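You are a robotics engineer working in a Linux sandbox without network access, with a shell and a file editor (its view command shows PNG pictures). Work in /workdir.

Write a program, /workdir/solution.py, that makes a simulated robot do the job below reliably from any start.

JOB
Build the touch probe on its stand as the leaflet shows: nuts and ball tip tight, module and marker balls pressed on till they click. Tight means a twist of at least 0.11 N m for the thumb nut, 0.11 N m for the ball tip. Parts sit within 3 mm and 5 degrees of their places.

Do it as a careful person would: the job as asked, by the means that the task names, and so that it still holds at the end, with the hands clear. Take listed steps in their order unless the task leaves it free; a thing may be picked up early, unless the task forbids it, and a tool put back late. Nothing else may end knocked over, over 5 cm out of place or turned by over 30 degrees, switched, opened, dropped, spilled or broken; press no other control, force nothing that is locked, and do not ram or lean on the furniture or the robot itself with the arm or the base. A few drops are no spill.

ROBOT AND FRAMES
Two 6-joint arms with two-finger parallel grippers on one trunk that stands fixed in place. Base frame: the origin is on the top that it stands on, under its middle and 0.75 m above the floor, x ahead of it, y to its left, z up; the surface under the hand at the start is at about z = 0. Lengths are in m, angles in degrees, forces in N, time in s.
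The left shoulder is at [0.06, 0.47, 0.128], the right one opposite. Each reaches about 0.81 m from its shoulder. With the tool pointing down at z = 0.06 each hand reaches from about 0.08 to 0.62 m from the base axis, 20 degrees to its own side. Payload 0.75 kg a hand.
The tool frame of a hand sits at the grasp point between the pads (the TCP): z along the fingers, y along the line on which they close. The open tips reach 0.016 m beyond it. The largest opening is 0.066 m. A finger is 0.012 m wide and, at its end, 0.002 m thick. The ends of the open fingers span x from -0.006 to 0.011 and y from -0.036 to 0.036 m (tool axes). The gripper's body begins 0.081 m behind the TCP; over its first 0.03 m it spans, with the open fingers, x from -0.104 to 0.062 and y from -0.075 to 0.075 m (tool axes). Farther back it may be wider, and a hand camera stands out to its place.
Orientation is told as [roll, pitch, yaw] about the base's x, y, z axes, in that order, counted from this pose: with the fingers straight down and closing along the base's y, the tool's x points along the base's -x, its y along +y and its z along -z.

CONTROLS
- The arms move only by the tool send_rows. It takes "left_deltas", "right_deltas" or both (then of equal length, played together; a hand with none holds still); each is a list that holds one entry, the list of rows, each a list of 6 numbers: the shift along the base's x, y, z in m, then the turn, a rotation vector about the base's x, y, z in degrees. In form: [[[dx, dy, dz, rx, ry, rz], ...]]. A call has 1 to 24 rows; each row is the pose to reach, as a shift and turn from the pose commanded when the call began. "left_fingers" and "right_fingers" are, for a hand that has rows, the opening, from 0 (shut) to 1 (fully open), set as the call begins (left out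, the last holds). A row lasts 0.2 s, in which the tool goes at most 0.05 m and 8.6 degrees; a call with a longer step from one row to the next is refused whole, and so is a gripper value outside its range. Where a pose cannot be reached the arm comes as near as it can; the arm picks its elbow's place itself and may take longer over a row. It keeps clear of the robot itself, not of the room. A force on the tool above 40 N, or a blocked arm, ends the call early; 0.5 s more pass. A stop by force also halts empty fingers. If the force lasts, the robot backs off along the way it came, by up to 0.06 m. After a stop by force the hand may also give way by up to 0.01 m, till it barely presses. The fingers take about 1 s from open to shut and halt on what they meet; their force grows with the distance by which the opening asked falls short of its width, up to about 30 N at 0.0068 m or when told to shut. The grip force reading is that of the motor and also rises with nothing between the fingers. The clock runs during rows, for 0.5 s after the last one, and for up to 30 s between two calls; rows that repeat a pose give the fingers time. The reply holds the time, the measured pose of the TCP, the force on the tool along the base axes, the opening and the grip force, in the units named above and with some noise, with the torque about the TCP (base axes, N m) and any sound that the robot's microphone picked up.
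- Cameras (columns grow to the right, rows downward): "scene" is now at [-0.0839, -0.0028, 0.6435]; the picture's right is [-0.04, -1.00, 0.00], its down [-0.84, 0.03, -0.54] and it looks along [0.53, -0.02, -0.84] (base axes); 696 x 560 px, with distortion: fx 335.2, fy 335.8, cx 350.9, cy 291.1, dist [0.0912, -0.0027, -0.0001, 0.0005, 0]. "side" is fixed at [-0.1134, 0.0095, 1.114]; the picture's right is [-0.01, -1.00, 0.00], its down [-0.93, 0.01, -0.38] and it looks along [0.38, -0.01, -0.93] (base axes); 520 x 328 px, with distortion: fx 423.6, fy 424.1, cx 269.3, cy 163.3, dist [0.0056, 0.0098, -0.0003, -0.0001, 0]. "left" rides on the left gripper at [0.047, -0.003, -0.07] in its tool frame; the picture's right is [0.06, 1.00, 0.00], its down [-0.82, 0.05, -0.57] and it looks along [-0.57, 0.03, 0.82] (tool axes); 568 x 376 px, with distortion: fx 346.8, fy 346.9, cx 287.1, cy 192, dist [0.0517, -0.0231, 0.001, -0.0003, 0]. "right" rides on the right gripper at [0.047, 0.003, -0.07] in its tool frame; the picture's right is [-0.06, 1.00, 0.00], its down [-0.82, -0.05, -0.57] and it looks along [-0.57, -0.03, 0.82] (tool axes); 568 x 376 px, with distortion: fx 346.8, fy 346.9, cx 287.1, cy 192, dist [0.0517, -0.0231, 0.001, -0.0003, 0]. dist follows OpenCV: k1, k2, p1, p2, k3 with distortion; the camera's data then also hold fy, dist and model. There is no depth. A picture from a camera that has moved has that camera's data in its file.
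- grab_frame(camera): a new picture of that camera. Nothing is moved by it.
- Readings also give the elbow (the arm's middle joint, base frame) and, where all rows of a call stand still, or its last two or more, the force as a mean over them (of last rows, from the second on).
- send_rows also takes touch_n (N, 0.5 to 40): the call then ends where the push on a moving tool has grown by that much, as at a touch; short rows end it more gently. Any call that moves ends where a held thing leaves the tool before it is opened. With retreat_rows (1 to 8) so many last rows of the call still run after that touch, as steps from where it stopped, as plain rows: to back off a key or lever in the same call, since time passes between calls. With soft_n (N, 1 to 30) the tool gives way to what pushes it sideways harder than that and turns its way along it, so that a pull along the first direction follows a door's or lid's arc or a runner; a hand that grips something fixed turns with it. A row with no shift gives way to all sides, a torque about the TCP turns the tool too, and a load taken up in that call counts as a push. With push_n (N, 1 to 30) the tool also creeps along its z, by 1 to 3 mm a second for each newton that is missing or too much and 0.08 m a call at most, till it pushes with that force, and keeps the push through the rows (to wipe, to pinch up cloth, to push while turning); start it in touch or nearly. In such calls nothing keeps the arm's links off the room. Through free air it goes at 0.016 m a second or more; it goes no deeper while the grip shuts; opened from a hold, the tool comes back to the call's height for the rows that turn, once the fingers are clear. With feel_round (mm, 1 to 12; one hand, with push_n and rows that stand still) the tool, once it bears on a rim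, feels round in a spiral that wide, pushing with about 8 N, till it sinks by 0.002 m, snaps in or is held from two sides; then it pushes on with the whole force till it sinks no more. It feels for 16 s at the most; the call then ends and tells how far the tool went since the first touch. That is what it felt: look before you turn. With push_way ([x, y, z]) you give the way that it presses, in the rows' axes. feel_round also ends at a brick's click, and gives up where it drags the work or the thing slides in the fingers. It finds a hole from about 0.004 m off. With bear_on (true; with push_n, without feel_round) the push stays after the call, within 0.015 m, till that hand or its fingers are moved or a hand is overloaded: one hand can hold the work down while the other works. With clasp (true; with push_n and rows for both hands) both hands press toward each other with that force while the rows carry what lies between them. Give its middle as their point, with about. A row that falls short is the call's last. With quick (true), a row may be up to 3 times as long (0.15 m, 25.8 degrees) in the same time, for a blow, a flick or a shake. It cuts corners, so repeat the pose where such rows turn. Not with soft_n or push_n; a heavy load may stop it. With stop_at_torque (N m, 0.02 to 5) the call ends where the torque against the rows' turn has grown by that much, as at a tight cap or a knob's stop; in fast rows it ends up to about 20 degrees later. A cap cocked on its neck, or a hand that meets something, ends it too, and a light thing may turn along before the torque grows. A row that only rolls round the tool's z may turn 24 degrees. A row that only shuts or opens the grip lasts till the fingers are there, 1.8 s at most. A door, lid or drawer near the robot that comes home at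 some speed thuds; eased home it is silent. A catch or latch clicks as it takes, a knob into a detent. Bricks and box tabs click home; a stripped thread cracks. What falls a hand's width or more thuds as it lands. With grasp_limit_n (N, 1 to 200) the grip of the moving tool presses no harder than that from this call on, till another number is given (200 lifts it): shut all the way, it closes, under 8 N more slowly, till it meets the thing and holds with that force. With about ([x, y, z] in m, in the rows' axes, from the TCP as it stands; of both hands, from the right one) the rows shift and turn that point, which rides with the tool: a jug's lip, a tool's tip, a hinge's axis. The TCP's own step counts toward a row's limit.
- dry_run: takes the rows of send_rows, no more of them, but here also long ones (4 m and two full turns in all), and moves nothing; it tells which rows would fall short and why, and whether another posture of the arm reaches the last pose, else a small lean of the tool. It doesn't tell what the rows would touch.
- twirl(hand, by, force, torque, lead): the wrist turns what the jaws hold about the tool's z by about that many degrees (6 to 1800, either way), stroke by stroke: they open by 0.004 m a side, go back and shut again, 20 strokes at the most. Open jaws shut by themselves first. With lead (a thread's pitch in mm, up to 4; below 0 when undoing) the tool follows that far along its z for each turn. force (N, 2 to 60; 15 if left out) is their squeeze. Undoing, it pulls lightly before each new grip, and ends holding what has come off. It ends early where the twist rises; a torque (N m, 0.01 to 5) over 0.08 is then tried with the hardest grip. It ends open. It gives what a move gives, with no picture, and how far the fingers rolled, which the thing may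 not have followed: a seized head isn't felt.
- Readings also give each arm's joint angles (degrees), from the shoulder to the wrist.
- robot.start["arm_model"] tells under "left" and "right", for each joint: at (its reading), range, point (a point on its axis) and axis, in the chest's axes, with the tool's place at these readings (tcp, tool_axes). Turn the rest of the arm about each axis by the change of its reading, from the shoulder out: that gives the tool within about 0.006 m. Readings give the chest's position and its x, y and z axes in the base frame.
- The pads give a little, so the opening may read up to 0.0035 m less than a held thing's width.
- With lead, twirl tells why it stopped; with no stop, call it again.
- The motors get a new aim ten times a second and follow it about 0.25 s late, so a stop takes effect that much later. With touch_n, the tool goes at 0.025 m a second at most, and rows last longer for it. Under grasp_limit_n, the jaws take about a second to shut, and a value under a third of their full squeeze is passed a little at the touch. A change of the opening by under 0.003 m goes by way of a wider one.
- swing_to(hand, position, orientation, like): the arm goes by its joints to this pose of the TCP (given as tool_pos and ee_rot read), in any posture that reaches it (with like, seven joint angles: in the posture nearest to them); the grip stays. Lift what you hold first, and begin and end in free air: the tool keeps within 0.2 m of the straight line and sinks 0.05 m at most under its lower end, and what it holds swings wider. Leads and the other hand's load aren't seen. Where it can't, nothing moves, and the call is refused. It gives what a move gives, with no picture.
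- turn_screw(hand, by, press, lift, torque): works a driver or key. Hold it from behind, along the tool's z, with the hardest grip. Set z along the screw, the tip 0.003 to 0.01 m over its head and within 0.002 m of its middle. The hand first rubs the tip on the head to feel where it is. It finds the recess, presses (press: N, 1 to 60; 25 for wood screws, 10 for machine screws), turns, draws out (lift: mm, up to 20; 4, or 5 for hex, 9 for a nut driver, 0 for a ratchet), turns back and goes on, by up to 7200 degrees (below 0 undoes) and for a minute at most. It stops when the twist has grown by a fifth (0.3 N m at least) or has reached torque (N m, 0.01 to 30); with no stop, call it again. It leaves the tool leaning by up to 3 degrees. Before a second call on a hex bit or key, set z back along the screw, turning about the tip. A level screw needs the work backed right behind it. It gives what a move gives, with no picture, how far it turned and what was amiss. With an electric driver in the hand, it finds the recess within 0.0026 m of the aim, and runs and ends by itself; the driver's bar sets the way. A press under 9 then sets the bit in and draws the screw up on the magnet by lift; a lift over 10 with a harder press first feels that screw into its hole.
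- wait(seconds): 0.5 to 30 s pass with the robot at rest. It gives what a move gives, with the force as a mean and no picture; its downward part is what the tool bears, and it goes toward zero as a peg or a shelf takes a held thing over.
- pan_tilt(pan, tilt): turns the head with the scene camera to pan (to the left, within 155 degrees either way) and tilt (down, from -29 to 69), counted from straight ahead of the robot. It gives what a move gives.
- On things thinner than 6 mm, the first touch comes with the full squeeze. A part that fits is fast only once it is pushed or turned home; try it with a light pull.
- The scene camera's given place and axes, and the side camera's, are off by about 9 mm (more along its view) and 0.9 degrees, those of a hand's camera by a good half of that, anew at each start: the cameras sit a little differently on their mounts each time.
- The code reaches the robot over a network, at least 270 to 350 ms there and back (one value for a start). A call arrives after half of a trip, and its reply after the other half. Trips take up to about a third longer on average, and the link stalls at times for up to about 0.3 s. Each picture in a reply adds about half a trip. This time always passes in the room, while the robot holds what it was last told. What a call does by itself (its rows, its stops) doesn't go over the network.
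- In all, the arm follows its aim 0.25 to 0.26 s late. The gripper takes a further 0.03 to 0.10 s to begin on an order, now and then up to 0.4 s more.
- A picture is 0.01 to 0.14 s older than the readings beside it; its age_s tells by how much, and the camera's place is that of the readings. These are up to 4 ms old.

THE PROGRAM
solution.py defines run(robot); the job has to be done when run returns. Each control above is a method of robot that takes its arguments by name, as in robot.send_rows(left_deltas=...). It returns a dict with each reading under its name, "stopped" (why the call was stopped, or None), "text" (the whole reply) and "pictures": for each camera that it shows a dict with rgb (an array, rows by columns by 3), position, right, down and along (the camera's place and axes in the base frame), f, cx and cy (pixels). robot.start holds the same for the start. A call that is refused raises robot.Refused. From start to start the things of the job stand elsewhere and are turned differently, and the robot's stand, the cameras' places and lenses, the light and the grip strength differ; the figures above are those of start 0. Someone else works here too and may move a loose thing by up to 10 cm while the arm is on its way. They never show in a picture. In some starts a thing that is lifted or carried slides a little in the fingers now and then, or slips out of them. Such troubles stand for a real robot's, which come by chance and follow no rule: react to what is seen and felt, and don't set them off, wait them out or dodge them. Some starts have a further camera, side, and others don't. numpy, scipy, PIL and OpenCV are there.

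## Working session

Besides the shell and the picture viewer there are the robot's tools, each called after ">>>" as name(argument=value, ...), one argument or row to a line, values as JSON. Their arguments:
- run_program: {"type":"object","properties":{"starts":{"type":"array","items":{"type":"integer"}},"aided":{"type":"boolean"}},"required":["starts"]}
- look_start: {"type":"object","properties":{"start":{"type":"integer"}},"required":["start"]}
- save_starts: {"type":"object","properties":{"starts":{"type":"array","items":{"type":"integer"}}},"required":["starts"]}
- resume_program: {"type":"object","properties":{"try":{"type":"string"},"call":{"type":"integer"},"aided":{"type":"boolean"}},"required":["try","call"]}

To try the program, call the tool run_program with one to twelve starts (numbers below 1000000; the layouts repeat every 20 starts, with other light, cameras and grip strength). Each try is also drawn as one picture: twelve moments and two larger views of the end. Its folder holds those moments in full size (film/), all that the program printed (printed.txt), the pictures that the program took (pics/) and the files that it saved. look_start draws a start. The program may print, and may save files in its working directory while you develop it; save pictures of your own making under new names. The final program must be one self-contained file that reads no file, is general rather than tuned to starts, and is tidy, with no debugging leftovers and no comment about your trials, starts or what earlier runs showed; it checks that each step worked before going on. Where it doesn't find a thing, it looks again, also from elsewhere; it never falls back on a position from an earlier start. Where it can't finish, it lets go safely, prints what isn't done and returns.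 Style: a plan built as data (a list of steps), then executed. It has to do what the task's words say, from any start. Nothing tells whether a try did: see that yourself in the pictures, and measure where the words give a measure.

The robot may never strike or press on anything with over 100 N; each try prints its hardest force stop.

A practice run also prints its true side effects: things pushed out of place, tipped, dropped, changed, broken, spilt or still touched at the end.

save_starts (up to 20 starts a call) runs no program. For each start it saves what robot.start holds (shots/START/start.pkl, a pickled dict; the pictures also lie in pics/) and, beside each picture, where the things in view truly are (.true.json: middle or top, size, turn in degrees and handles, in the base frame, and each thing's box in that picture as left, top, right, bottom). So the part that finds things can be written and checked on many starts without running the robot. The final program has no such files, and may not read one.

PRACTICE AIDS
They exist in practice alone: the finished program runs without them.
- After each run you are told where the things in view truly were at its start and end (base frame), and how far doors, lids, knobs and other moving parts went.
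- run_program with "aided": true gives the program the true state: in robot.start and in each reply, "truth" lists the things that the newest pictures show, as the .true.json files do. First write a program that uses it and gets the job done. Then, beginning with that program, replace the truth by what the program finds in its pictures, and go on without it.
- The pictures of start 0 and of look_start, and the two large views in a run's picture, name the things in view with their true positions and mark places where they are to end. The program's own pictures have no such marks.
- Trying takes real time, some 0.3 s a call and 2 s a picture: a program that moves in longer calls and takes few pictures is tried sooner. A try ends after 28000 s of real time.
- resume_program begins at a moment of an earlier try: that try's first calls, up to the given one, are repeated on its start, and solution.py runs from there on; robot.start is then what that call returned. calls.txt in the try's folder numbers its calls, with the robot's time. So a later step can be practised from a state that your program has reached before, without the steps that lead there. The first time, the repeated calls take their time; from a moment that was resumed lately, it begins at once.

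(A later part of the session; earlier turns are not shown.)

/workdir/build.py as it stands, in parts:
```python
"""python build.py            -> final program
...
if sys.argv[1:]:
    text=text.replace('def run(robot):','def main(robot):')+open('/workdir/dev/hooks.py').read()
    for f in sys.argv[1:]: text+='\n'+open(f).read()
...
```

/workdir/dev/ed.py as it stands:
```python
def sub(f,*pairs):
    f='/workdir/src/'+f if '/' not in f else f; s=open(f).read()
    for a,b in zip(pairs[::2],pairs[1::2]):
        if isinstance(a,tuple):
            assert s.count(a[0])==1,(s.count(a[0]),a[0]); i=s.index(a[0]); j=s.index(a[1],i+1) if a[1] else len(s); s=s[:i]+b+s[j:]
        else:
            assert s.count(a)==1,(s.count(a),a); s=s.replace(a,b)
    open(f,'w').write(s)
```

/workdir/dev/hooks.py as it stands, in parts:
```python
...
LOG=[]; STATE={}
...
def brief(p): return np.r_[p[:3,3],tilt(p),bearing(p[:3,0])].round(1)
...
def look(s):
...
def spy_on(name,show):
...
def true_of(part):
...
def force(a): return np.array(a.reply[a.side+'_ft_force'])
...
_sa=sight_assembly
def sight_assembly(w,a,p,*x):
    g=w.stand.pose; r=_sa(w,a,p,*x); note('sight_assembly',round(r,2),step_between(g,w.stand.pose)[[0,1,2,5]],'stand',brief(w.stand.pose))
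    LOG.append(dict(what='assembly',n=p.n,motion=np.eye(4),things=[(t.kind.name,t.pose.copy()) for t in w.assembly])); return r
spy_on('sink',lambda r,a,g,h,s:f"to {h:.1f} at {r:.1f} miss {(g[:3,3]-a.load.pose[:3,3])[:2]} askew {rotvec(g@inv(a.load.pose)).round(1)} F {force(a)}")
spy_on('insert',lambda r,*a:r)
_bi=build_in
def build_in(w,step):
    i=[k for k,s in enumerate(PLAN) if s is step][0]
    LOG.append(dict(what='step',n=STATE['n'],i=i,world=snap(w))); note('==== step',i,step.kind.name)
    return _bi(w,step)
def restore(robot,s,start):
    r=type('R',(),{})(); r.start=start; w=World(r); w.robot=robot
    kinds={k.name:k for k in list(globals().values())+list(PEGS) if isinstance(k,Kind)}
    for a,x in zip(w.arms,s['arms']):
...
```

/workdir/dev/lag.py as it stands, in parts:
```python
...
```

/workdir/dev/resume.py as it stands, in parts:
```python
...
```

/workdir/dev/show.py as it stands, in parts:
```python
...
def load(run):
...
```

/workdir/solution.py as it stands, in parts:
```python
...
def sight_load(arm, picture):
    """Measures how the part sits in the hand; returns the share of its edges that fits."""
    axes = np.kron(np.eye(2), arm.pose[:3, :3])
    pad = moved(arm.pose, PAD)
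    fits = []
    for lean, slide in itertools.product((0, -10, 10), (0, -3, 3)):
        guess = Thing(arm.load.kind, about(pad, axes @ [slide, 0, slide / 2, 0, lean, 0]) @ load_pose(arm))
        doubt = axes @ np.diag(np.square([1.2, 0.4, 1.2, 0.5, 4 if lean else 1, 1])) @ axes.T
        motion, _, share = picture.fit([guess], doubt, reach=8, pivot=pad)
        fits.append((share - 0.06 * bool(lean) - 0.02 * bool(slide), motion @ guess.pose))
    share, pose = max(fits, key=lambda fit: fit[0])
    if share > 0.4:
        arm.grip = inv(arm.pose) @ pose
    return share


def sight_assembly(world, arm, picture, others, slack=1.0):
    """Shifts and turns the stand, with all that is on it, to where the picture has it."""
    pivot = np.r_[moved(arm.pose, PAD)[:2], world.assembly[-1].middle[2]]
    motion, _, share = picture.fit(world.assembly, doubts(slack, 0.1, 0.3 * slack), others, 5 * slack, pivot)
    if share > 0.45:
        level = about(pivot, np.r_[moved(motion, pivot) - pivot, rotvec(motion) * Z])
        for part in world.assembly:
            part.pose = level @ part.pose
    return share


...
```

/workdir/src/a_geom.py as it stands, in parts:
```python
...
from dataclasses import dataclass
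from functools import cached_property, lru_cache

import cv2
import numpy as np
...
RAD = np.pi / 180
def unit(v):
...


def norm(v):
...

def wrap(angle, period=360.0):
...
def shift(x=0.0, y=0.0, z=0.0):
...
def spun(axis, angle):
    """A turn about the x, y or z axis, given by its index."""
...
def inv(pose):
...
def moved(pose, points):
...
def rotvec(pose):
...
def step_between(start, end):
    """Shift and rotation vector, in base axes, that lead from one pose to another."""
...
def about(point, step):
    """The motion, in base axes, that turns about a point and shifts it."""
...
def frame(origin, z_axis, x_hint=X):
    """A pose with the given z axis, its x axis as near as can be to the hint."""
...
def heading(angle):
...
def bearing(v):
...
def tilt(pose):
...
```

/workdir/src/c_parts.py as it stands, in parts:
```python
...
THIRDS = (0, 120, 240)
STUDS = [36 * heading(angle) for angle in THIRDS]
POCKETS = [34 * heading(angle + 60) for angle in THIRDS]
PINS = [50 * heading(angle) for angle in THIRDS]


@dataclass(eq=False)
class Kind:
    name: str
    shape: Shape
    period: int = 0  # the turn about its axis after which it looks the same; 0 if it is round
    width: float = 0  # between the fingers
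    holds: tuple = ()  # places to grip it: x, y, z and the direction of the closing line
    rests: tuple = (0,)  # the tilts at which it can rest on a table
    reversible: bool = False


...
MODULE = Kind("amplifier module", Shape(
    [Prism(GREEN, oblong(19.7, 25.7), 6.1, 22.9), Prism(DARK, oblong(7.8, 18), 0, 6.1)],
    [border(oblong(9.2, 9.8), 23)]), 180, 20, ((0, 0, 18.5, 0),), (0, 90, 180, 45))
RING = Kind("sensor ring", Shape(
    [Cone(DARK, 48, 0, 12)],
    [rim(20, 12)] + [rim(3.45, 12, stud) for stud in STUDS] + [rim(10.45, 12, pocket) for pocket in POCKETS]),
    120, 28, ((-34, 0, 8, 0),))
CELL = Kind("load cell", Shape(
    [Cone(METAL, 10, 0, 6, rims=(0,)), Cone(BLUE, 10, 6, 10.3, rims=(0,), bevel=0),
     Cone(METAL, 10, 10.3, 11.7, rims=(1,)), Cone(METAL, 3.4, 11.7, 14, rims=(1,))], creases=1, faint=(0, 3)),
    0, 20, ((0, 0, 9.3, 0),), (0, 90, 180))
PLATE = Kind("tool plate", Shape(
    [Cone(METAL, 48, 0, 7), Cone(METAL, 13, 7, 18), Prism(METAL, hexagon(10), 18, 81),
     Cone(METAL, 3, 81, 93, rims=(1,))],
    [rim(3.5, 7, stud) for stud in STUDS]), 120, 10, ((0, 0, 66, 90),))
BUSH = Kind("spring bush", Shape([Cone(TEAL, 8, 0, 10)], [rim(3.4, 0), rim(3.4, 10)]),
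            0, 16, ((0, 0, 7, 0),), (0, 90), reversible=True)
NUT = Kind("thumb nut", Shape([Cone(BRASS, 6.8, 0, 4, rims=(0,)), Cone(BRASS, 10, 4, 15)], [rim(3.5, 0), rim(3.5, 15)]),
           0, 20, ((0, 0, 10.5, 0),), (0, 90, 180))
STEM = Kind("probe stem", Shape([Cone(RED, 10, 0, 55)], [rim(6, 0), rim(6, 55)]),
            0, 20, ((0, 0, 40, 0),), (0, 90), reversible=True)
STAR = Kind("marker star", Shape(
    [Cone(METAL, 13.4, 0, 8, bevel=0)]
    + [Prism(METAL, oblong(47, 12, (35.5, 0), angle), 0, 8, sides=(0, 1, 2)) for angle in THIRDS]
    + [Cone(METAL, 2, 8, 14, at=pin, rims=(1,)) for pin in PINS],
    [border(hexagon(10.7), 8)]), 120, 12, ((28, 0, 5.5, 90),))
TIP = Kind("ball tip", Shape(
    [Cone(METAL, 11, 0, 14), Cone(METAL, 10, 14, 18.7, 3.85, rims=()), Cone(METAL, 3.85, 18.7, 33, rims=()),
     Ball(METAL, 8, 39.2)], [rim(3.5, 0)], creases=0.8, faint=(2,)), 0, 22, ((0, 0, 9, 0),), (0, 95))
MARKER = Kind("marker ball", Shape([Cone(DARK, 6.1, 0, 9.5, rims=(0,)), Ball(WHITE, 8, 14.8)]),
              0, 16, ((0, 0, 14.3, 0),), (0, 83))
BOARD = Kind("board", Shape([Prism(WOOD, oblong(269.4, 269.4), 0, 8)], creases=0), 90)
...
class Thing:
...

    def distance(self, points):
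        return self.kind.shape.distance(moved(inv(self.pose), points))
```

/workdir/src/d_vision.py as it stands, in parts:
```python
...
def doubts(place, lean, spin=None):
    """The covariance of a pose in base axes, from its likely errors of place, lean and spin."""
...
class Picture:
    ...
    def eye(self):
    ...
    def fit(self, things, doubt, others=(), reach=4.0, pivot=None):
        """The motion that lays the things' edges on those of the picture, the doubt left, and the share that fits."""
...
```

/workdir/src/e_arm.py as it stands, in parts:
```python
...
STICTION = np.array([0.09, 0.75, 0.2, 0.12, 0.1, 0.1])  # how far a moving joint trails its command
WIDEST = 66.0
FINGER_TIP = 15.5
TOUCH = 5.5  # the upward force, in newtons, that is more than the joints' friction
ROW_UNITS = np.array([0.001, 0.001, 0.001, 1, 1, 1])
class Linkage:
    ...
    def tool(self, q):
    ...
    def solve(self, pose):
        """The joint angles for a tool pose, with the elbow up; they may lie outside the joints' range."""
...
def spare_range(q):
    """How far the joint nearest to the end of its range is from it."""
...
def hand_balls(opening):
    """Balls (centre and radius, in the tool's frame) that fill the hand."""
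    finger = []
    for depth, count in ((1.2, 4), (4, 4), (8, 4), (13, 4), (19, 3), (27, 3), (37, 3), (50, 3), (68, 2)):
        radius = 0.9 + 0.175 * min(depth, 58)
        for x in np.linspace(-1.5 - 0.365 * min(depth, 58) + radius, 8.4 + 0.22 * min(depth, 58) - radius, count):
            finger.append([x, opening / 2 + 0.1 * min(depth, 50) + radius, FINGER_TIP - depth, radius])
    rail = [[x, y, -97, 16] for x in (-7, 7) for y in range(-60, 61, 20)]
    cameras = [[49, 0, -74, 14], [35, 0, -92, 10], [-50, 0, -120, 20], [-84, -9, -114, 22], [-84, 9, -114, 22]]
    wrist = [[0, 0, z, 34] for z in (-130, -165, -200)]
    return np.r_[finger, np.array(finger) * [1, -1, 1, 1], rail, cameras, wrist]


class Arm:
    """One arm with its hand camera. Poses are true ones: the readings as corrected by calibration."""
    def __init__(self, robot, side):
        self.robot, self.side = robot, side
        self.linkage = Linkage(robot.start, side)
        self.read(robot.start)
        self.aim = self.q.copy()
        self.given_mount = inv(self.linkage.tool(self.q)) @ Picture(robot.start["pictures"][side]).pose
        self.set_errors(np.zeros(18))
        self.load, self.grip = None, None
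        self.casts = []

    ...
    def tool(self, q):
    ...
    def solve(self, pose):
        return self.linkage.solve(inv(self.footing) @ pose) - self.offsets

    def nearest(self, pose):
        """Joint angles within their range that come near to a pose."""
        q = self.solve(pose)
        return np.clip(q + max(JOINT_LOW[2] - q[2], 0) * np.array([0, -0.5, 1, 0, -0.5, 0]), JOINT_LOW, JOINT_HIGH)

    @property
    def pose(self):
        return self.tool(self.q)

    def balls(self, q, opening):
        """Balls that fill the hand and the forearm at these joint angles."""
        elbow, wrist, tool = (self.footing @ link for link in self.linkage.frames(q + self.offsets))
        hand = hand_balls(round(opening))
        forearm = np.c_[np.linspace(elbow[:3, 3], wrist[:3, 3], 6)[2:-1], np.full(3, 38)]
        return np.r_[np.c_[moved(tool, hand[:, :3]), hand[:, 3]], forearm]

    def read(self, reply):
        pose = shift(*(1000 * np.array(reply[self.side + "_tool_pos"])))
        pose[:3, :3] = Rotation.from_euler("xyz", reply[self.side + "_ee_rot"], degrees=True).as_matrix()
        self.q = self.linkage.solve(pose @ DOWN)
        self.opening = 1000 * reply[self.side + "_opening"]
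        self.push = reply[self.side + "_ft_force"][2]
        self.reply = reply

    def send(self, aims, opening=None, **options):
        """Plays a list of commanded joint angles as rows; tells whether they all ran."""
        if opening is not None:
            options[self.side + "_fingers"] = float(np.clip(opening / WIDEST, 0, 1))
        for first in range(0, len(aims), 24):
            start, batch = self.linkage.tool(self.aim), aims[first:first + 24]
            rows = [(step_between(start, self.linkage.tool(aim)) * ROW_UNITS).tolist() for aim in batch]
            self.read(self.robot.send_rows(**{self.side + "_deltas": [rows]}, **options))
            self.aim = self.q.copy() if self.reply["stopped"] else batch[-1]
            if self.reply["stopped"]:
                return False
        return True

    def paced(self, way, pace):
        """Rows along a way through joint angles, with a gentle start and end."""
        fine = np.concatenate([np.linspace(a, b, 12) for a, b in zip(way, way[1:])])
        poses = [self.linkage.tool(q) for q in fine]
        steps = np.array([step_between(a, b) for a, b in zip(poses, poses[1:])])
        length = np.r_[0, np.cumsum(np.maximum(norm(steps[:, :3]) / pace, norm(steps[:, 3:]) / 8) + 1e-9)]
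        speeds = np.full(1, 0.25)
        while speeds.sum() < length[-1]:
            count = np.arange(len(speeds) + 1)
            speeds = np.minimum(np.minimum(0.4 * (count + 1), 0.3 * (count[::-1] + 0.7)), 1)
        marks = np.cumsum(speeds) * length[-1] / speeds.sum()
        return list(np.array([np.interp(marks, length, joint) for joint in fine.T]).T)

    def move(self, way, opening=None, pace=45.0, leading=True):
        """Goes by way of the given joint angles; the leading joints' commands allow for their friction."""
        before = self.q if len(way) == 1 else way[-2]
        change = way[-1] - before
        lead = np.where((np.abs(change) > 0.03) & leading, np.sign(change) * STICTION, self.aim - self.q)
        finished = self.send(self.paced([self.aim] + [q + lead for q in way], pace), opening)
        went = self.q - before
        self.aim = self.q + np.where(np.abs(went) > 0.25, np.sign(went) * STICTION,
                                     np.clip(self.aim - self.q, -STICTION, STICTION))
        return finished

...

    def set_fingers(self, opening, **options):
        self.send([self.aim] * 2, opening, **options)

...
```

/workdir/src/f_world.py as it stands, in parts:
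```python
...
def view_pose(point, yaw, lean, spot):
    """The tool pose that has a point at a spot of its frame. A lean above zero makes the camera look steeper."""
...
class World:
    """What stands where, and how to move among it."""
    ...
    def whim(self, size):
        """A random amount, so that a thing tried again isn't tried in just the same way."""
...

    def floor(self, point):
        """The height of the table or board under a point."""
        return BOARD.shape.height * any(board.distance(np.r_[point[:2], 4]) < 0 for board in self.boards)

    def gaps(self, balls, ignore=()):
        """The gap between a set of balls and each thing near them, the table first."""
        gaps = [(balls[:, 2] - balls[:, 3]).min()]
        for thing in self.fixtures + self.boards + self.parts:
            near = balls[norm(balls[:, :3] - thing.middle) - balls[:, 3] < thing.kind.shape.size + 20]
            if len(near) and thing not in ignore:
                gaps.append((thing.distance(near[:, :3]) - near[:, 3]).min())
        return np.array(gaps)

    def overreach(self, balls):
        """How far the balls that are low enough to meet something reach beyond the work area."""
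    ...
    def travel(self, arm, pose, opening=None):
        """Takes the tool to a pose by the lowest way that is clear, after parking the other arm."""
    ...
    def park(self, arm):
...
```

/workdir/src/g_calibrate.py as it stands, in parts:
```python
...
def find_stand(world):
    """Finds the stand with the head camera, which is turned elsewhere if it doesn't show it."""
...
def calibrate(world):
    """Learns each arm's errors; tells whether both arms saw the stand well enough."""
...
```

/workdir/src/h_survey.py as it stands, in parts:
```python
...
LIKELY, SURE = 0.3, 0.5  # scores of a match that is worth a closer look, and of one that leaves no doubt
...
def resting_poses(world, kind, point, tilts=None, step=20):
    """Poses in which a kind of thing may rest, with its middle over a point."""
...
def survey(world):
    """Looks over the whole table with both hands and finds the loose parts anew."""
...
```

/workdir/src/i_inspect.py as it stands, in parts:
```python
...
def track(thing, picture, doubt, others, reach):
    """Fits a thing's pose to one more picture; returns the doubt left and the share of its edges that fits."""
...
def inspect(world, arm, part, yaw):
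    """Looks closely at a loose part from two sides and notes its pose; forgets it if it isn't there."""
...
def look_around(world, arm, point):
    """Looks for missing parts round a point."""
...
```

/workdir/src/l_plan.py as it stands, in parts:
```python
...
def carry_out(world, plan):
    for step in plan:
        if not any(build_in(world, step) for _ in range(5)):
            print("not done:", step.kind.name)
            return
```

```bash
cd /workdir
python - <<'E'
import sys; sys.path.insert(0,'dev')
from ed import sub
sub('e_arm.py',
'WIDEST = 66.0\n','''STIFFNESS = np.array([43, 265, 227, 78, 37, 10.4])  # newton metres to the radian
LIFTING, SWING = np.array([0, -2, 0, 0, 0, 0]), np.array([0.5, 0, -0.6, 0.6, 0.9, 0.6])
ROLL = np.eye(6)[5]
WIDEST = 66.0
''',
'''        self.read(robot.start)
        self.aim = self.q.copy()
''','''        self.read(robot.start)
        self.aim, self.lag, self.landings = self.q.copy(), np.zeros(6), 0
''',
'''        self.push = reply[self.side + "_ft_force"][2]
''','''        self.push = reply[self.side + "_ft_force"][2]
        self.twist = pose[:3, 2] @ reply[self.side + "_moment"]
''',
('    def send(self','    def paced'),'''    def send(self, aims, opening=None, **options):
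        """Plays a list of commanded joint angles as rows; tells whether they all ran."""
        if opening is not None:
            options[self.side + "_fingers"] = float(np.clip(opening / WIDEST, 0, 1))
        aims = [aim for a, b in zip([self.aim, *aims], aims) for aim in np.linspace(a, b, 1 + self.row_count(a, b))[1:]]
        for first in range(0, len(aims), 24):
            start, batch = self.linkage.tool(self.aim), aims[first:first + 24]
            rows = [(step_between(start, self.linkage.tool(aim)) * ROW_UNITS).tolist() for aim in batch]
            self.read(self.robot.send_rows(**{self.side + "_deltas": [rows]}, **options))
            self.aim = self.q.copy() if self.reply["stopped"] else batch[-1]
            if self.reply["stopped"]:
                return False
        return True

    def row_count(self, start, end):
        step = step_between(self.linkage.tool(start), self.linkage.tool(end))
        return 1 + int(max(norm(step[:3]) / 47, norm(step[3:]) / (22 if np.allclose(start[:5], end[:5]) else 8.2)))

''',
('    def move(self','    def set_fingers'),'''    def move(self, way, opening=None, pace=45.0):
        """Goes by way of the given joint angles, with commands that allow for the joints' friction."""
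        before = self.q if len(way) == 1 else way[-2]
        change = way[-1] - before
        lead = np.where(np.abs(change) > 0.03, np.sign(change) * STICTION, 0)
        finished = self.send(self.paced([self.aim] + [q + lead for q in way], pace), opening)
        went = self.q - before
        self.aim = self.q + np.where(np.abs(went) > 0.25, np.sign(went) * STICTION,
                                     np.clip(self.aim - self.q, -STICTION, STICTION))
        self.lag, self.landings = -np.sign(LIFTING + SWING) * STICTION, 0
        return finished

    def back_off(self, offset, opening=None):
        """Goes a short way in a straight line."""
        shares = np.linspace(0, 1, 2 + int(norm(offset) / 14))
        return self.move([self.nearest(shift(*(share * offset)) @ self.pose) for share in shares], opening, 12)

    def land(self, pose, opening=None, free=True):
        """Swings up and comes straight down to a pose; returns by how much the fingertips miss it.

        The joints then always arrive from the same side, so they lag much as they did the last time.
        Where the way may not be free, only the miss to the side tells of that lag.
        """
        rows = [self.nearest(shift(z=16 * share) @ pose) + share * LIFTING + self.lag
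                for share in (1, 0.7, 0.45, 0.27, 0.14, 0.06, 0)]
        self.send([rows[0], rows[0] + SWING, rows[0] + SWING] + rows, opening)
        miss = moved(self.pose, FINGER_TIP * Z) - moved(pose, FINGER_TIP * Z)
        self.landings += 1
        if free:
            self.lag = self.lag + max(self.landings ** -0.7, 0.4) * (self.nearest(pose) - self.q)
        else:
            self.lag = self.lag + 0.35 * (self.solve(shift(*-miss[:2].clip(-2, 2)) @ self.pose) - self.q)
        return miss

    def lower(self, depth):
        """Goes on straight down."""
        way = [self.aim + self.solve(shift(z=-down) @ self.pose) - self.q for down in np.linspace(0, depth, 4)]
        self.send(self.paced(way, 5))

    def press(self, spot, force):
        """Presses down by so many newtons more with a spot of the tool."""
        heights = np.array([moved(self.tool(self.q + joint), spot)[2] for joint in 0.01 * np.eye(6)])
        levers = (heights - moved(self.pose, spot)[2]) / (0.01 * RAD) / 1000
        self.send(np.linspace(self.aim, self.aim - force * levers / STIFFNESS / RAD, 4)[1:])

    def relax(self):
        """Takes the strain out of the arm."""
        self.send(np.linspace(self.aim, self.q + 0.5 * self.lag, 4)[1:])

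''')
sub('c_parts.py',
'''    width: float = 0  # between the fingers
    holds: tuple = ()  # places to grip it: x, y, z and the direction of the closing line
''','''    holds: tuple = ()
''',
'''@dataclass(eq=False)
class Kind:''','''Hold = namedtuple("Hold", "width spot direction", defaults=[0])  # direction: that of the fingers' closing line


@dataclass(eq=False)
class Kind:''',
'PINS = [50 * heading(angle) for angle in THIRDS]\n\n\n','PINS = [50 * heading(angle) for angle in THIRDS]\n',
'180, 20, ((0, 0, 18.5, 0),),','180, (Hold(20, 18 * Z), Hold(26, 18 * Z, 90)),',
'120, 28, ((-34, 0, 8, 0),))','120, (Hold(28, 7 * Z - 34 * X),))',
'0, 20, ((0, 0, 9.3, 0),),','0, (Hold(20, 9.6 * Z),),',
'120, 10, ((0, 0, 66, 90),))','120, (Hold(10, 62 * Z, 90),), (0, 117))',
'0, 16, ((0, 0, 7, 0),),','0, (Hold(16, 7 * Z),),',
'0, 20, ((0, 0, 10.5, 0),),','0, (Hold(20, 10 * Z),),',
'0, 20, ((0, 0, 40, 0),),','0, (Hold(20, 36 * Z),),',
'120, 12, ((28, 0, 5.5, 90),))','120, (Hold(12, 5.5 * Z + 21 * X, 90),))',
'0, 22, ((0, 0, 9, 0),),','0, (Hold(22, 8.5 * Z),),',
'0, 16, ((0, 0, 14.3, 0),),','0, (Hold(16, 12 * Z),),')
sub('f_world.py',
('    def floor(','    def gaps'),'''    def nearest_arm(self, point):
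        return min(self.arms, key=lambda arm: norm(point - arm.linkage.shoulder))

    def floor(self, point):
        """The height of the table, board or level of the stand at a point."""
        column = point * [1, 1, 0] + np.arange(0, 65, 0.5)[:, None] * Z
        return max([0] + [column[thing.distance(column) < 0.2, 2].max(initial=0) for thing in self.boards + self.assembly
                          if max(norm((point - thing.middle)[:2]), 40) < thing.kind.shape.radius])

''')
E
cat > src/j_grasp.py <<'E'
from i_inspect import *

# ---------------------------------------------------------------- picking up

PAD = np.array([2.5, 0, 12])  # the spot between the fingertips that takes hold
HOVER = 40.0
Grasp = namedtuple("Grasp", "cost grip width arm opening goal", defaults=[None] * 5)


def awkwardness(world, arm, pose, opening, part, lift=HOVER):
    """How ill a tool pose suits the arm and the things round it."""
    if pose[2, 2] > -0.5:
        return np.inf
    q, raised = arm.solve(pose), arm.solve(shift(z=lift) @ pose)
    spare = min(spare_range(q), spare_range(raised))
    if spare < 0:
        return np.inf
    balls = arm.balls(q, opening)
    if (balls[:, 2] - balls[:, 3]).min() < -2:
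        return np.inf
    gaps = world.gaps(balls, [part])
    return (3 * np.exp(-spare / 10) + np.sum(3 * np.exp(-gaps.clip(-8) / 1.5) + 0.5 * np.exp(-gaps.clip(0) / 8))
            + world.overreach(balls) / 8 + norm(pose[:3, 3] - arm.linkage.shoulder) / 300 + abs(q[5]) / 400)


@lru_cache(maxsize=None)
def symmetries(kind):
    """The turns after which a kind of part looks the same."""
    spins = [spun(2, angle) for angle in range(0, 360, kind.period or 15)]
    flip = about(kind.shape.middle, np.r_[0, 0, 0, 180 * Y])
    return spins + [flip @ spin for spin in spins] * kind.reversible


def grips(kind, leans):
    """Ways to hold a kind of part, with the hand leaning from its axis by each of some angles."""
    return [Grasp(abs(wrap(lean, 180)) / 15 + rank,
                  inv(view_pose(hold.spot if abs(lean) < 90 else kind.shape.middle, hold.direction + side, lean, PAD)),
                  hold.width)
            for lean in leans for rank, hold in enumerate(kind.holds) for side in (-90, 90)[:1 + (kind.period == 120)]]


def best_put(world, part, grasp, goals, lift):
    """Completes a grasp with the easiest way to put the part at one of the goals."""
    cost, goal = min(((cost + awkwardness(world, grasp.arm, goal @ turned @ inv(grasp.grip), grasp.width + 6, part, lift),
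                       goal @ turned) for cost, goal in goals for turned in symmetries(part.kind)),
                     key=lambda put: put[0])
    return grasp._replace(cost=grasp.cost + cost, goal=goal)


def plan_grasp(world, arms, part, leans, goals, lift):
    """The best way to take a part to one of the goals, each of which comes with a cost."""
    kind, best = part.kind, Grasp(np.inf)
    if not kind.period:
        part.pose = frame(part.pose[:3, 3], part.pose[:3, 2], Z if 3 < tilt(part.pose) < 177 else X)

    def take(arm, grasp, turned, room):
        grip, opening = grasp.grip @ turned, grasp.width + room
        cost = grasp.cost + (room < 10) * 1.5 + awkwardness(world, arm, part.pose @ inv(grip), opening, part)
        return Grasp(cost, grip, grasp.width, arm, opening)

    takes = [min((take(arm, grasp, turned, room) for turned in symmetries(kind) for room in (14, 7)), key=COST)
             for arm in arms for grasp in grips(kind, leans)]
    for grasp in sorted(takes, key=COST):
        if grasp.cost + 1.5 < best.cost:
            best = min(best, best_put(world, part, grasp, goals, lift), key=COST)
    return best


def holding(arm):
    return arm.load is not None and arm.opening > 3


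def pick_up(world, part, grasp):
    """Takes a part and lifts it clear; tells whether the hand has it."""
    arm = grasp.arm
    hover = part.pose @ inv(grasp.grip) @ shift(z=-HOVER)
    world.travel(arm, shift(z=15) @ hover, max(grasp.opening, 44))
    arm.land(hover)
    seen = Thing(part.kind, part.pose)
    _, share = track(seen, arm.look(), doubts(1, 0.5, 1), [other for other in world.parts if other is not part], 5)
    if share < 0.45 or seen.score < LIKELY - 0.1:
        return False
    part.pose = seen.pose
    pose = part.pose @ inv(grasp.grip)
    arm.land(shift(z=15) @ pose, grasp.opening)
    if any(norm(arm.land(pose) * [1, 1, 0.7]) < allowed for allowed in (1.1, 1.4, 2, 3)):
        arm.set_fingers(0)
        if -5 < arm.opening - grasp.width < 3.5:
            arm.load, arm.grip = part, inv(arm.pose) @ part.pose
            arm.grip[1, 3] = grasp.grip[1, 3]
            tops = [other.top for other in world.assembly if norm((other.middle - part.middle)[:2]) < 45]
            arm.back_off((35 + max([part.bottom] + tops) - part.bottom) * Z)
    if not holding(arm):
        let_go(arm, grasp.opening)
    return holding(arm)


def let_go(arm, opening):
    """Opens the hand and draws it back."""
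    arm.load = None
    arm.set_fingers(opening)
    arm.back_off(HOVER * unit(Z - arm.pose[:3, 2]))
E
cat > src/k_place.py <<'E'
from j_grasp import *

# ---------------------------------------------------------------- putting in place

CLEARANCE = 22.0  # the height over its entry from which a part is lined up


def load_pose(arm):
    arm.load.pose = arm.pose @ arm.grip
    return arm.load.pose


def carrying(arm, goal, height):
    """The tool pose that has the held part at a height over a goal."""
    return shift(z=height) @ goal @ inv(arm.grip)


def sight_load(arm, picture):
    """Measures how the part sits in the hand; returns the share of its edges that fits."""
    axes = np.kron(np.eye(2), arm.pose[:3, :3])
    pad = moved(arm.pose, PAD)
    fits = []
    for lean, slide in itertools.product((0, -10, 10, -22, 22), (0, -3, 3)):
        guess = Thing(arm.load.kind, about(pad, axes @ [slide, 0, slide / 2, 0, lean, 0]) @ load_pose(arm))
        doubt = axes @ np.diag(np.square([1.2, 0.4, 1.2, 0.5, 4 if lean else 1, 1])) @ axes.T
        motion, _, share = picture.fit([guess], doubt, reach=8, pivot=pad)
        fits.append((share - 0.02 * abs(lean) ** 0.5 - 0.02 * bool(slide), motion @ guess.pose))
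    share, pose = max(fits, key=lambda fit: fit[0])
    if share > 0.35:
        arm.grip = inv(arm.pose) @ pose
    load_pose(arm)
    return share


def sight_assembly(world, picture, pivot, others=()):
    """Shifts and turns the stand, with all that is on it, to where the picture has it."""
    fits = [picture.fit(world.assembly, doubts(slack * np.array([1, 1, 0.7 / slack]), 0.1, 0.5 * slack), others, reach, pivot)
            for slack, reach in ((1, 5), (3, 14), (6, 28))]
    most = max(share for _, _, share in fits)
    motion, _, share = next(fit for fit in fits if fit[2] > most - 0.06)
    if share > 0.42:
        level = about(pivot, np.r_[moved(motion, pivot) - pivot, rotvec(motion) * Z])
        for part in world.assembly:
            part.pose = level @ part.pose
    return share


def height_over(arm, goal):
    return moved(load_pose(arm), arm.load.kind.shape.middle)[2] - moved(goal, arm.load.kind.shape.middle)[2]


def sink(arm, goal, height):
    """Lowers the held part till it is at a height over its goal or bears on something; returns its height."""
    for _ in range(14):
        above = height_over(arm, goal)
        if above < height or arm.push > TOUCH or not holding(arm):
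            break
        arm.lower(np.clip(0.8 * (above - height) - 4, 2.2, 15))
    return height_over(arm, goal)


def free_places(world, part, tilts):
    """Poses, each with a cost, in which to set a part down on a level spot with room round it."""
    shape, others = part.kind.shape, [thing for thing in world.parts + world.fixtures if thing is not part]
    spots = np.array(list(itertools.product(range(130, 400, 20), range(-380, 381, 20), [0]))) + world.whim(10) * Y
    bother = norm(spots - part.middle) / 300
    bother += (shape.size + 60 - np.min([other.distance(spots + 12 * Z) for other in others], 0)).clip(0) / 8
    for thing in (part, world.stand):
        bother += (np.abs(norm(spots - world.nearest_arm(thing.middle).linkage.shoulder) - 400) - 60).clip(0) / 30
    for board in world.boards:
        inside = np.abs(moved(inv(board.pose), spots)[:, :2]).max(1) - BOARD.shape.corners[:, 0].max()
        bother += 10 * (np.abs(inside) < shape.radius + 15)
    return [(bother[i] + abs(wrap(lean, 90)) / 6, pose) for i in np.argsort(bother)[[0, 6]] for lean in tilts
            for pose in resting_poses(world, part.kind, spots[i], [lean], 30)[::1 + 4 * (shape.radius > 30)]]


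def set_down(world, arm, goal):
    """Sets the held part down on the table."""
    part = arm.load
    world.travel(arm, carrying(arm, goal, 35))
    arm.land(carrying(arm, goal, 20))
    if holding(arm):
        if sight_load(arm, arm.look()) > 0.35:
            arm.land(carrying(arm, goal, 5))
        sink(arm, goal, -2)
        part.pose = load_pose(arm)
    let_go(arm, arm.opening + 16)


def put_aside(world, arm):
    """Sets the held part down wherever there is room, upright if that can be done."""
    grasp = Grasp(0, arm.grip, arm.opening, arm)
    goals = free_places(world, arm.load, (0, 12, 30, 90))
    set_down(world, arm, best_put(world, arm.load, grasp, [(cost + tilt(goal) / 15, goal) for cost, goal in goals], HOVER).goal)


def line_up(world, arm, step, seat):
    """Holds the part over its seat and measures where both are; tells whether it can go in from there."""
    arm.land(carrying(arm, world.stand.pose @ seat, step.entry + CLEARANCE))
    if not holding(arm):
        return False
    picture = arm.look()
    if sight_load(arm, picture) < 0.35:
        return False
    sight_assembly(world, picture, moved(world.stand.pose, step.seat[:3, 3] + step.entry * Z), [arm.load])
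    goal = world.stand.pose @ seat
    if awkwardness(world, arm, carrying(arm, goal, step.rest), arm.opening, arm.load, step.entry - step.rest) > 30:
        return False
    arm.land(carrying(arm, goal, step.entry + 7))
    return holding(arm)


def click_home(arm, foot):
    """Presses the held part down ever harder; tells whether it clicked."""
    clicked = False
    for _ in range(8):
        arm.press(foot, 3.5)
        clicked = any(sound in str(arm.reply.get("heard")) for sound in ("snap", "click"))
        if clicked or arm.push > 23 or arm.reply["stopped"]:
            break
    arm.relax()
    return clicked


def insert(world, arm, step, seat):
    """Lowers the held part into its seat on the stand, in some tries; tells whether it went in."""
    world.travel(arm, carrying(arm, world.stand.pose @ seat, step.entry + CLEARANCE + 12))
    inside = max(step.entry - 4, (step.entry + step.rest) / 2 + 0.7)
    for attempt in range(9):
        if not holding(arm) or ((attempt % 3 == 0 or step.clicks) and not line_up(world, arm, step, seat)):
            return False
        goal = shift(*(0.6 * heading(137.5 * attempt) * max(attempt - 1, 0) ** 0.5)) @ world.stand.pose @ seat
        arm.land(carrying(arm, goal, step.entry - 4), free=False)
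        if sink(arm, goal, inside - 2) < inside or step.clicks:
            sink(arm, goal, step.rest - 3)
            if not step.clicks or click_home(arm, arm.grip[:3, 3]):
                return holding(arm)
    return False
E
cat > src/l_screw.py <<'E'
from k_place import *

# ---------------------------------------------------------------- screwing

PITCH = 1.0
TIGHT = 0.16  # newton metres


def screwing_pose(part, yaw):
    return view_pose(moved(part.pose, part.kind.holds[0].spot), yaw, 0, PAD * Z)


def screwing_stance(world, part, stroke):
    """The arm and the yaw in the middle of a stroke that keep the hand clearest of the rest."""
    def cost(stance):
        arm, yaw = stance
        return sum(awkwardness(world, arm, screwing_pose(part, yaw + end), part.kind.holds[0].width + 8, part, 25)
                   for end in (-stroke / 2, stroke / 2))
    return min(itertools.product(world.arms, range(0, 360, 3)), key=cost)


def screw_on(world, part, step):
    width = part.kind.holds[0].width
    arm, yaw = screwing_stance(world, part, step.stroke)
    yaw += step.stroke / 2
    height = step.rest

    def start():
        part.pose = shift(z=height) @ world.stand.pose @ step.seat
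        return screwing_pose(part, yaw)

    world.travel(arm, shift(z=35) @ start(), width + 9)
    arm.land(shift(z=20) @ start())
    sight_assembly(world, arm.look(), part.middle, [part])
    arm.land(shift(z=12) @ start())
    arm.land(start())
    print(arm.side, 'post', bearing(moved(inv(arm.pose), world.stand.pose[:3, 3])).round(), arm.q)
    arm.relax()
    for count in range(int(step.rest / PITCH * 360 / step.stroke * 1.3)):
        p0 = arm.pose[:3, 3] - start()[:3, 3]; m0 = arm.twist; q0=arm.q[5]
        arm.send([arm.aim] * 2 + [arm.aim + step.stroke * ROLL], width - 4, stop_at_torque=0.1)
        r = arm.reply
        s = f"{count} {p0.round(1)} {(arm.pose - start())[:3, 3].round(1)} o{arm.opening:.1f} g{r[arm.side+'_gripper_force']:.0f} r{arm.q[5]-q0:.0f} Fz{arm.push} M{m0:.2f} {arm.twist:.2f} {r.get('heard') or ''} {(r['stopped'] or '')[:130]}"
        if count % 6 == 5 or r['stopped']:
            arm.look(); s += str(true_of(part))
        if count % 3 == 2 or r['stopped'] or arm.twist > 0.07: print(s)
        if r['stopped'] and count > 5: break
        height = max(height - PITCH * step.stroke / 360, 0)
        aim = arm.aim + 0.3 * (arm.nearest(start()) - arm.q) * (1 - ROLL)
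        arm.send([aim] * 2 + [aim + (arm.nearest(start()) - arm.q) * ROLL], width + 8)
    q0=arm.q[5]
    for k in range(10):
        arm.send([arm.aim] * 2 + [arm.aim + 2 * ROLL], 0); print(f'{arm.q[5]-q0:.1f} M{arm.twist:.2f}', arm.reply.get('heard') or '', end='; ')
    arm.look(); print(true_of(part))
    let_go(arm, width + 8)
    return True
E
git mv -k src/l_plan.py src/m_plan.py 2>/dev/null; rm -f src/l_plan.py; cat > src/m_plan.py <<'E'
from l_screw import *

# ---------------------------------------------------------------- the plan


@dataclass(eq=False)
class Step:
    kind: Kind
    seat: np.ndarray  # the part's place in the stand's frame
    entry: float  # the height over the seat at which it begins to go in
    rest: float = 0  # the height at which it comes to rest before it is fastened
    clicks: bool = False
    stroke: float = 0  # for a thread, the angle by which the hand has room to turn it at a time


PLAN = [Step(MODULE, shift(z=30.3), 5.7, 3.3, clicks=True),
        Step(RING, shift(z=36), 48),
        *[Step(CELL, shift(*pocket[:2], 43), 5) for pocket in POCKETS],
        Step(PLATE, shift(z=57), 27),
        *[Step(BUSH, shift(*stud[:2], 64), 20) for stud in STUDS],
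        *[Step(NUT, shift(*stud[:2], 74), 10.2, 6.5, stroke=60) for stud in STUDS],
        Step(STEM, shift(z=75), 63),
        Step(STAR, shift(z=130) @ spun(2, 60), 8),
        Step(TIP, shift(z=138), 12, 8.3, stroke=240),
        *[Step(MARKER, spun(2, 60) @ shift(*pin[:2], 138), 6, 3, clicks=True) for pin in PINS]]
SLIGHT_LEANS = range(-20, 21, 10)
REGRASPS = ((range(-50, 51, 10), (0, 12)), ((-140, -130, 130, 140), (90,)), (range(-70, 71, 10), (30,)))


def build_in(world, step, attempt):
    goals, lift = [(0, shift(z=step.rest) @ world.stand.pose @ step.seat)], step.entry - step.rest + CLEARANCE + 8
    loose = [part for part in world.parts if part.kind is step.kind and not part.built_in]
    if not loose:
        survey(world)
        return False
    part = max(loose, key=lambda part: part.score)
    grasp = plan_grasp(world, world.arms, part, SLIGHT_LEANS, goals, lift)
    arm = grasp.arm or world.nearest_arm(part.middle)
    yaw = bearing(-(part.pose @ inv(grasp.grip))[:3, 0] if grasp.arm else part.middle - arm.linkage.shoulder)
    if not inspect(world, arm, part, yaw):
        look_around(world, arm, part.middle)
        return False
    grasp = plan_grasp(world, [arm], part, SLIGHT_LEANS, goals, lift)
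    if grasp.cost > 15 + 4 * attempt:
        for leans, tilts in REGRASPS:
            grasp = plan_grasp(world, [arm], part, leans, free_places(world, part, tilts), HOVER)
            if grasp.arm:
                if pick_up(world, part, grasp):
                    set_down(world, arm, grasp.goal)
                break
        return False
    if not pick_up(world, part, grasp):
        return False
    seat = shift(z=-step.rest) @ inv(world.stand.pose) @ grasp.goal
    if not insert(world, arm, step, seat):
        if holding(arm):
            arm.back_off(30 * Z)
            put_aside(world, arm)
        else:
            arm.load = None
            world.parts.remove(part)
            look_around(world, arm, arm.pose[:3, 3])
        return False
    let_go(arm, grasp.width + 8)
    part.pose = shift(z=step.rest * bool(step.stroke)) @ world.stand.pose @ seat
    sight_assembly(world, arm.look(), part.middle, [part])
    if step.stroke:
        screw_on(world, part, step)
    part.pose, part.built_in = world.stand.pose @ seat, True
    return True


def run(robot):
    world = World(robot)
    for arm in world.arms:
        world.park(arm)
    if find_stand(world) and calibrate(world):
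        carry_out(world, PLAN)


def carry_out(world, plan):
    for step in plan:
        if not any(build_in(world, step, attempt) for attempt in range(7)):
            print("not done:", step.kind.name)
            break
    for arm in world.busy:
        world.park(arm)
E
python - <<'E'
import sys; sys.path.insert(0,'dev')
from ed import sub
sub('a_geom.py','from functools import cached_property, lru_cache\n','from functools import cached_property, lru_cache\nfrom operator import attrgetter\n')
sub('j_grasp.py','defaults=[None] * 5)\n','defaults=[None] * 5)\nCOST = attrgetter("cost")\n')
sub('c_parts.py','    def distance(self, points):\n        return self.kind','''    @property
    def top(self):
        return moved(self.pose, self.kind.shape.corners)[:, 2].max()

    def distance(self, points):
        return self.kind''')
sub('/workdir/dev/hooks.py','def sight_assembly(w,a,p,*x):\n    g=w.stand.pose; r=_sa(w,a,p,*x)','def sight_assembly(w,p,*x):\n    g=w.stand.pose; r=_sa(w,p,*x)',
"lambda r,a,g,h,s:","lambda r,a,g,h:","def build_in(w,step):","def build_in(w,step,k):","_bi(w,step)","_bi(w,step,k)",
"spy_on('insert',lambda r,*a:r)","""spy_on('insert',lambda r,*a:r)
spy_on('click_home',lambda r,*a:r)
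spy_on('set_down',lambda r,w,a,g:brief(g))
spy_on('look_around',lambda r,w,a,p:(p,len(w.parts)))
spy_on('survey',lambda r,w:len(w.parts))
_land=Arm.land
def land(s,*a,**k):
    r=_land(s,*a,**k); LOG.append(dict(what='land',n=STATE['n'],miss=r,k=s.landings,free=k.get('free',True),by=traceback.extract_stack()[-2].name)); return r
Arm.land=land""")
E
cat > dev/m_x.py <<'E'
def go_on(w,i):
    a=[a for a in w.arms if a.load][0]; a.read(w.robot.start); part=a.load
    let_go(a,28); part.pose=shift(z=6.5)@w.stand.pose@PLAN[i].seat
    screw_on(w,part,PLAN[i])
E
python dev/resume.py 014_start20 end dev/m_x.py
```

```text
1728 lines
resume at call 472 step 9
```

>>> resume_program(
  try="014_start20",
  call=472,
  aided=true,
)

```text
start 20: the program ran to its end; ended at 940 s after 55 calls; force stops 0; side effects: none; picture: runs/020_start20/film.png
truly, at the start (base frame, m): sensor ring middle [0.361, 0.393, 0.014], turned 42.0 degrees; load cell middle [0.157, -0.05, 0.007], turned 175.0 degrees; load cell middle [0.304, -0.153, 0.007], turned -30.0 degrees; load cell middle [0.232, -0.383, 0.015], turned -109.0 degrees; tool plate middle [0.385, 0.216, 0.054], turned 26.0 degrees; spring bush middle [0.153, -0.199, 0.005], turned -177.0 degrees; spring bush middle [0.23, -0.341, 0.013], turned 76.0 degrees; spring bush middle [0.432, -0.162, 0.005], turned -141.0 degrees; probe stem middle [0.411, -0.445, 0.036], turned 119.0 degrees; marker star middle [0.191, 0.218, 0.015], turned 157.0 degrees; amplifier module middle [0.245, 0.436, 0.02], turned -174.0 degrees; thumb nut middle [0.441, -0.107, 0.008], turned 146.0 degrees; thumb nut middle [0.436, -0.225, 0.016], turned 170.0 degrees; thumb nut middle [0.262, -0.125, 0.008], turned 28.0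 degrees; ball tip middle [0.261, -0.456, 0.032], turned 66.0 degrees; marker ball middle [0.199, -0.25, 0.02], turned 104.0 degrees
truly, at the end (base frame, m): sensor ring middle [0.283, 0.002, 0.042], turned 32.0 degrees; tool plate middle [0.282, 0.001, 0.103], turned 32.0 degrees; spring bush middle [0.264, 0.031, 0.069], turned -164.0 degrees; spring bush middle [0.266, -0.031, 0.069], turned 93.0 degrees; spring bush middle [0.319, 0.002, 0.069], turned -95.0 degrees; probe stem middle [0.411, -0.445, 0.036], turned 119.0 degrees; marker star middle [0.191, 0.218, 0.015], turned 157.0 degrees; thumb nut middle [0.319, 0.002, 0.087], turned -173.0 degrees; thumb nut middle [0.436, -0.225, 0.016], turned 170.0 degrees; thumb nut middle [0.262, -0.125, 0.008], turned 28.0 degrees; ball tip middle [0.261, -0.456, 0.032], turned 66.0 degrees; marker ball middle [0.199, -0.25, 0.02], turned 104.0 degrees; marker ball middle [0.173, -0.108, 0.012], turned 170.0 degrees; marker ball middle [0.422, 0.031, 0.012], turned 45.0 degrees; flange stand middle [0.283, 0.001, 0.042], turned -88.0 degrees; cardboard obstacle middle [0.569, -0.071, 0.1], turned -89.0 degrees
truly, parts that move: cardboard flap turns from 0 (shut) to 150 (open) degrees: -0 at the start, -0 to -0 on the way, -0 at the end
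right post 29.0 [ 61.22 -39.87  43.57   0.95  85.74  30.46]
2 [-0.7  0.6 -7.7] [-0.3 -0.8 -5.2] o19.1 g17 r59 Fz-11.3 M-0.02 0.05  
5 [-1.2  0.9 -3.3] [ 0.5 -1.2 -2.9] o19.1 g16 r60 Fz-3.8 M0.00 0.01  (array([316.,  -1.,  87.]), 0, 23.0)
8 [-1.1  2.4 -1.2] [ 1.9 -2.3 -0.8] o18.4 g12 r60 Fz-5.0 M-0.01 0.05  
11 [-0.6  3.   1.7] [ 3.3 -2.9  1.4] o18.8 g13 r60 Fz-1.5 M-0.01 0.01  (array([316.,  -1.,  87.]), 0, -136.0)
14 [-3.5  2.3  0.8] [ 0.9 -0.1  0.7] o18.5 g13 r60 Fz-5.5 M-0.03 0.03  
15 [-11.6   2.3   3. ] [-5.4  5.1  9.2] o15.3 g0 r55 Fz-1.2 M-0.23 0.00  stopped in row 5 (right hand): the held thing left the tool; the commanded pose is now the measured one(array([319.,   2.,  87.]), 0, -129.0)
1.4 M0.05 ; 3.5 M0.02 ; 5.7 M0.03 ; 7.7 M0.04 ; 9.3 M0.07 ; 10.8 M0.19 ; 12.1 M0.25 ; 14.9 M0.20 ; 16.4 M0.22 ; 17.9 M0.31 ; (array([319.,   2.,  87.]), 0, -133.0)
real 135 calls 134
```

```bash
cd /workdir; cat > dev/joints.py <<'E'
from lag import *
d=load(sys.argv[1]); a,b=int(sys.argv[2]),int(sys.argv[3]); A={x.side:x for x in d['w'].arms}; q0=None
for l in d['log']:
    if l['what']=='land' and a<=l['n']<=b: print('   land',l['miss'].round(1))
    if l['what']=='call' and l['name']=='send_rows' and a<=l['n']<=b:
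        s='left' if 'left_deltas' in l['k'] else 'right'; x=A[s]; x.read(l['r']); r=l['r']
        if q0 is None: q0=x.q; p0=x.pose
        J=np.array([step_between(x.linkage.tool(x.q),x.linkage.tool(x.q+.01*j))*np.r_[[.001]*3,[RAD]*3]/(.01*RAD) for j in np.eye(6)])
        e=J@np.r_[r[s+'_ft_force'],r[s+'_moment']]/STIFFNESS/RAD
        row=np.array(l['k'][s+'_deltas'][0][-1])/ROW_UNITS
        print(l['n'],'cmd',row[:3].round(1),'p',(x.pose-p0)[:3,3].round(1),'dq',(x.q-q0)[:5].round(1),'e',e[:5].round(1),f'o{x.opening:.0f}')
E
python dev/joints.py 020_start20 476 500 | sed 's/  */ /g'
```

```text
476 cmd [ 0.7 -1.5 -18.7] p [0. 0. 0.] dq [0. 0. 0. 0. 0.] e [ 0. -0.2 -0.3 -0. -0.8] o29
 land [ 0.3 0.3 -0.7]
478 cmd [-0.3 -0.4 -7.6] p [-0.2 -0.7 -8.8] dq [-0.1 -0.1 1.9 0.1 -1.7] e [-0.4 -0.1 -0.1 -0.1 -0.1] o29
 land [-0. -0.4 -1.2]
479 cmd [ -0. 0.1 -11.3] p [ -0.1 -0.2 -16.9] dq [-0. -0.3 3.7 0.1 -3.9] e [ 0.4 -0.2 -0.2 0.1 -0.1] o29
 land [0.2 0.2 2.7]
480 cmd [-0.1 0.8 5.4] p [ -0.2 -0.6 -18.2] dq [-0. -0.2 3.9 0.1 -3.9] e [-0.1 -0.1 -0.1 -0. -0.2] o29
481 cmd [0. 0. 0.] p [ -0.5 -0.5 -18.3] dq [ 0.4 0.1 3.3 -1. -3.3] e [ 0.9 -0.1 0.1 0.2 0.8] o19
482 cmd [ 0.1 0.1 -0.4] p [ 0.2 0.2 -19.3] dq [-0.2 0.2 3.4 0.4 -3.7] e [ 0.7 -0.2 -0.4 0.1 -1.5] o28
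483 cmd [0. 0. 0.] p [ -0. -0.8 -21.3] dq [ 0.2 0.6 3.1 -0.7 -3.1] e [0.4 0.1 0.2 0.2 0.7] o19
484 cmd [-0. 0.1 0.4] p [ -0.9 0.3 -27.7] dq [-0.1 0.6 4.2 0.4 -4.5] e [ 0.8 -0. -0.5 0.2 -2.7] o28
485 cmd [0. 0. 0.] p [ -0.6 -1.2 -25.1] dq [ 0.3 0.8 3.4 -0.7 -3.4] e [0.4 1.3 1.1 0.1 1.2] o19
486 cmd [0.1 0.3 1.5] p [ 0.2 0.7 -25.7] dq [-0.3 0.7 3.6 0.8 -4.2] e [ 0.5 -0.1 -0.5 0.1 -2.7] o28
487 cmd [0. 0. 0.] p [ 0.8 -2. -24.2] dq [ 0.1 0.6 3.5 -0.7 -3.4] e [-0.1 0.6 0.7 0. 1.5] o19
488 cmd [-0.3 0.5 1.2] p [ -1. 1.1 -25. ] dq [-0.2 0.3 4.2 1. -4.6] e [ 0.2 -0. -0.3 0. -1.8] o28
489 cmd [0. 0. 0.] p [ 1.4 -2. -24.4] dq [-0.1 0.3 4.1 -0.3 -4.1] e [-0. 0.6 0.5 0. 0.7] o19
490 cmd [-0.5 0.5 1.2] p [ -1.4 0.6 -23.8] dq [-0.2 0.2 4.2 1. -4.4] e [-0.6 0.2 -0. -0.2 -1. ] o28
491 cmd [0. 0. 0.] p [ 0.3 -1.5 -23.4] dq [-0.1 0.2 4.1 -0.1 -4.1] e [-0.3 0.4 0.5 -0. 1. ] o19
493 cmd [-0.1 0.3 0.7] p [ -1.4 0.8 -22.8] dq [-0.3 0.1 4.2 1.3 -4.5] e [-0.1 -0. -0.3 -0.1 -1.9] o28
494 cmd [0. 0. 0.] p [ 1. -2. -22.8] dq [-0.2 0.3 3.9 -0.1 -3.8] e [-1. 0. 0. -0.1 -0. ] o19
495 cmd [-0.4 0.5 0.6] p [ -1.9 1.8 -22.6] dq [-0.1 0.2 4. 1. -4.4] e [ 0.1 0.2 -0.1 -0. -1.3] o28
496 cmd [0. 0. 0.] p [ 0.8 -1.9 -21.3] dq [-0.1 0.3 3.5 -0.1 -3.4] e [-0.1 0.8 0.9 -0. 2. ] o19
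497 cmd [-0.3 0.5 0.1] p [ -1.3 2.1 -22.2] dq [-0.3 0.1 4. 1.4 -4.6] e [-0.6 -0.2 -0.5 -0.1 -2.5] o28
498 cmd [0. 0. 0.] p [ 1.7 -2.6 -21.8] dq [-0.3 0.1 4. -0. -3.9] e [-0.2 0.6 0.8 -0.1 2.1] o18
499 cmd [-0.6 0.7 0.2] p [ -1. 2.6 -21.9] dq [-0.2 0.1 4. 1.3 -4.7] e [-0.6 0.1 -0.3 -0.2 -1.9] o28
500 cmd [0. 0. 0.] p [ 2.2 -2.8 -21.5] dq [-0.3 0.1 3.9 -0.1 -3.8] e [-1.2 0.4 0.6 -0.2 1.8] o18
```

```bash
cd /workdir; python - <<'E'
import sys; sys.path.insert(0,'dev')
from ed import sub
sub('e_arm.py','[49, 0, -74, 14]','[49, 0, -74, 19]',
'self.q + 0.5 * self.lag, 4)[1:])','self.q + self.lag - LANDING_LAG, 4)[1:])',
'-np.sign(LIFTING + SWING) * STICTION, 0','LANDING_LAG, 0',
'ROLL = np.eye','LANDING_LAG = -np.sign(LIFTING + SWING) * STICTION\nROLL = np.eye')
E
cat > dev/m_x.py <<'E'
def go_on(w,i):
    a=[a for a in w.arms if a.load][0]; a.read(w.robot.start); part=a.load
    let_go(a,28); part.pose=shift(z=6.5)@w.stand.pose@PLAN[i].seat
    a,yaw=screwing_stance(w,part,60); pose=screwing_pose(part,yaw+30)
    w.travel(a,shift(z=50)@pose,29); a.land(shift(z=35)@pose); a.land(shift(z=35)@pose); a.relax()
    print(a.side,'post', bearing(moved(inv(a.pose), w.stand.pose[:3, 3])).round(), a.q)
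    def strokes(n,R=60):
        for k in range(n):
            p=a.pose; q=a.q; a.send([a.aim+(R if k%2==0 else -R)*ROLL]); print('  ',(a.pose-p)[:3,3].round(1),(a.q-q).round(1),force(a))
    strokes(4)
    a.send([a.aim+5*ROLL,a.aim+10*ROLL],stop_at_torque=0.02); print(a.reply['stopped']); a.send([a.aim-8*ROLL])
    strokes(4)
    for k in range(3): print(a.land(shift(z=12*(k==0))@pose))
    a.relax(); a.look(); strokes(5); a.look()
E
python dev/resume.py 014_start20 end dev/m_x.py
```

```text
1739 lines
resume at call 472 step 9
```

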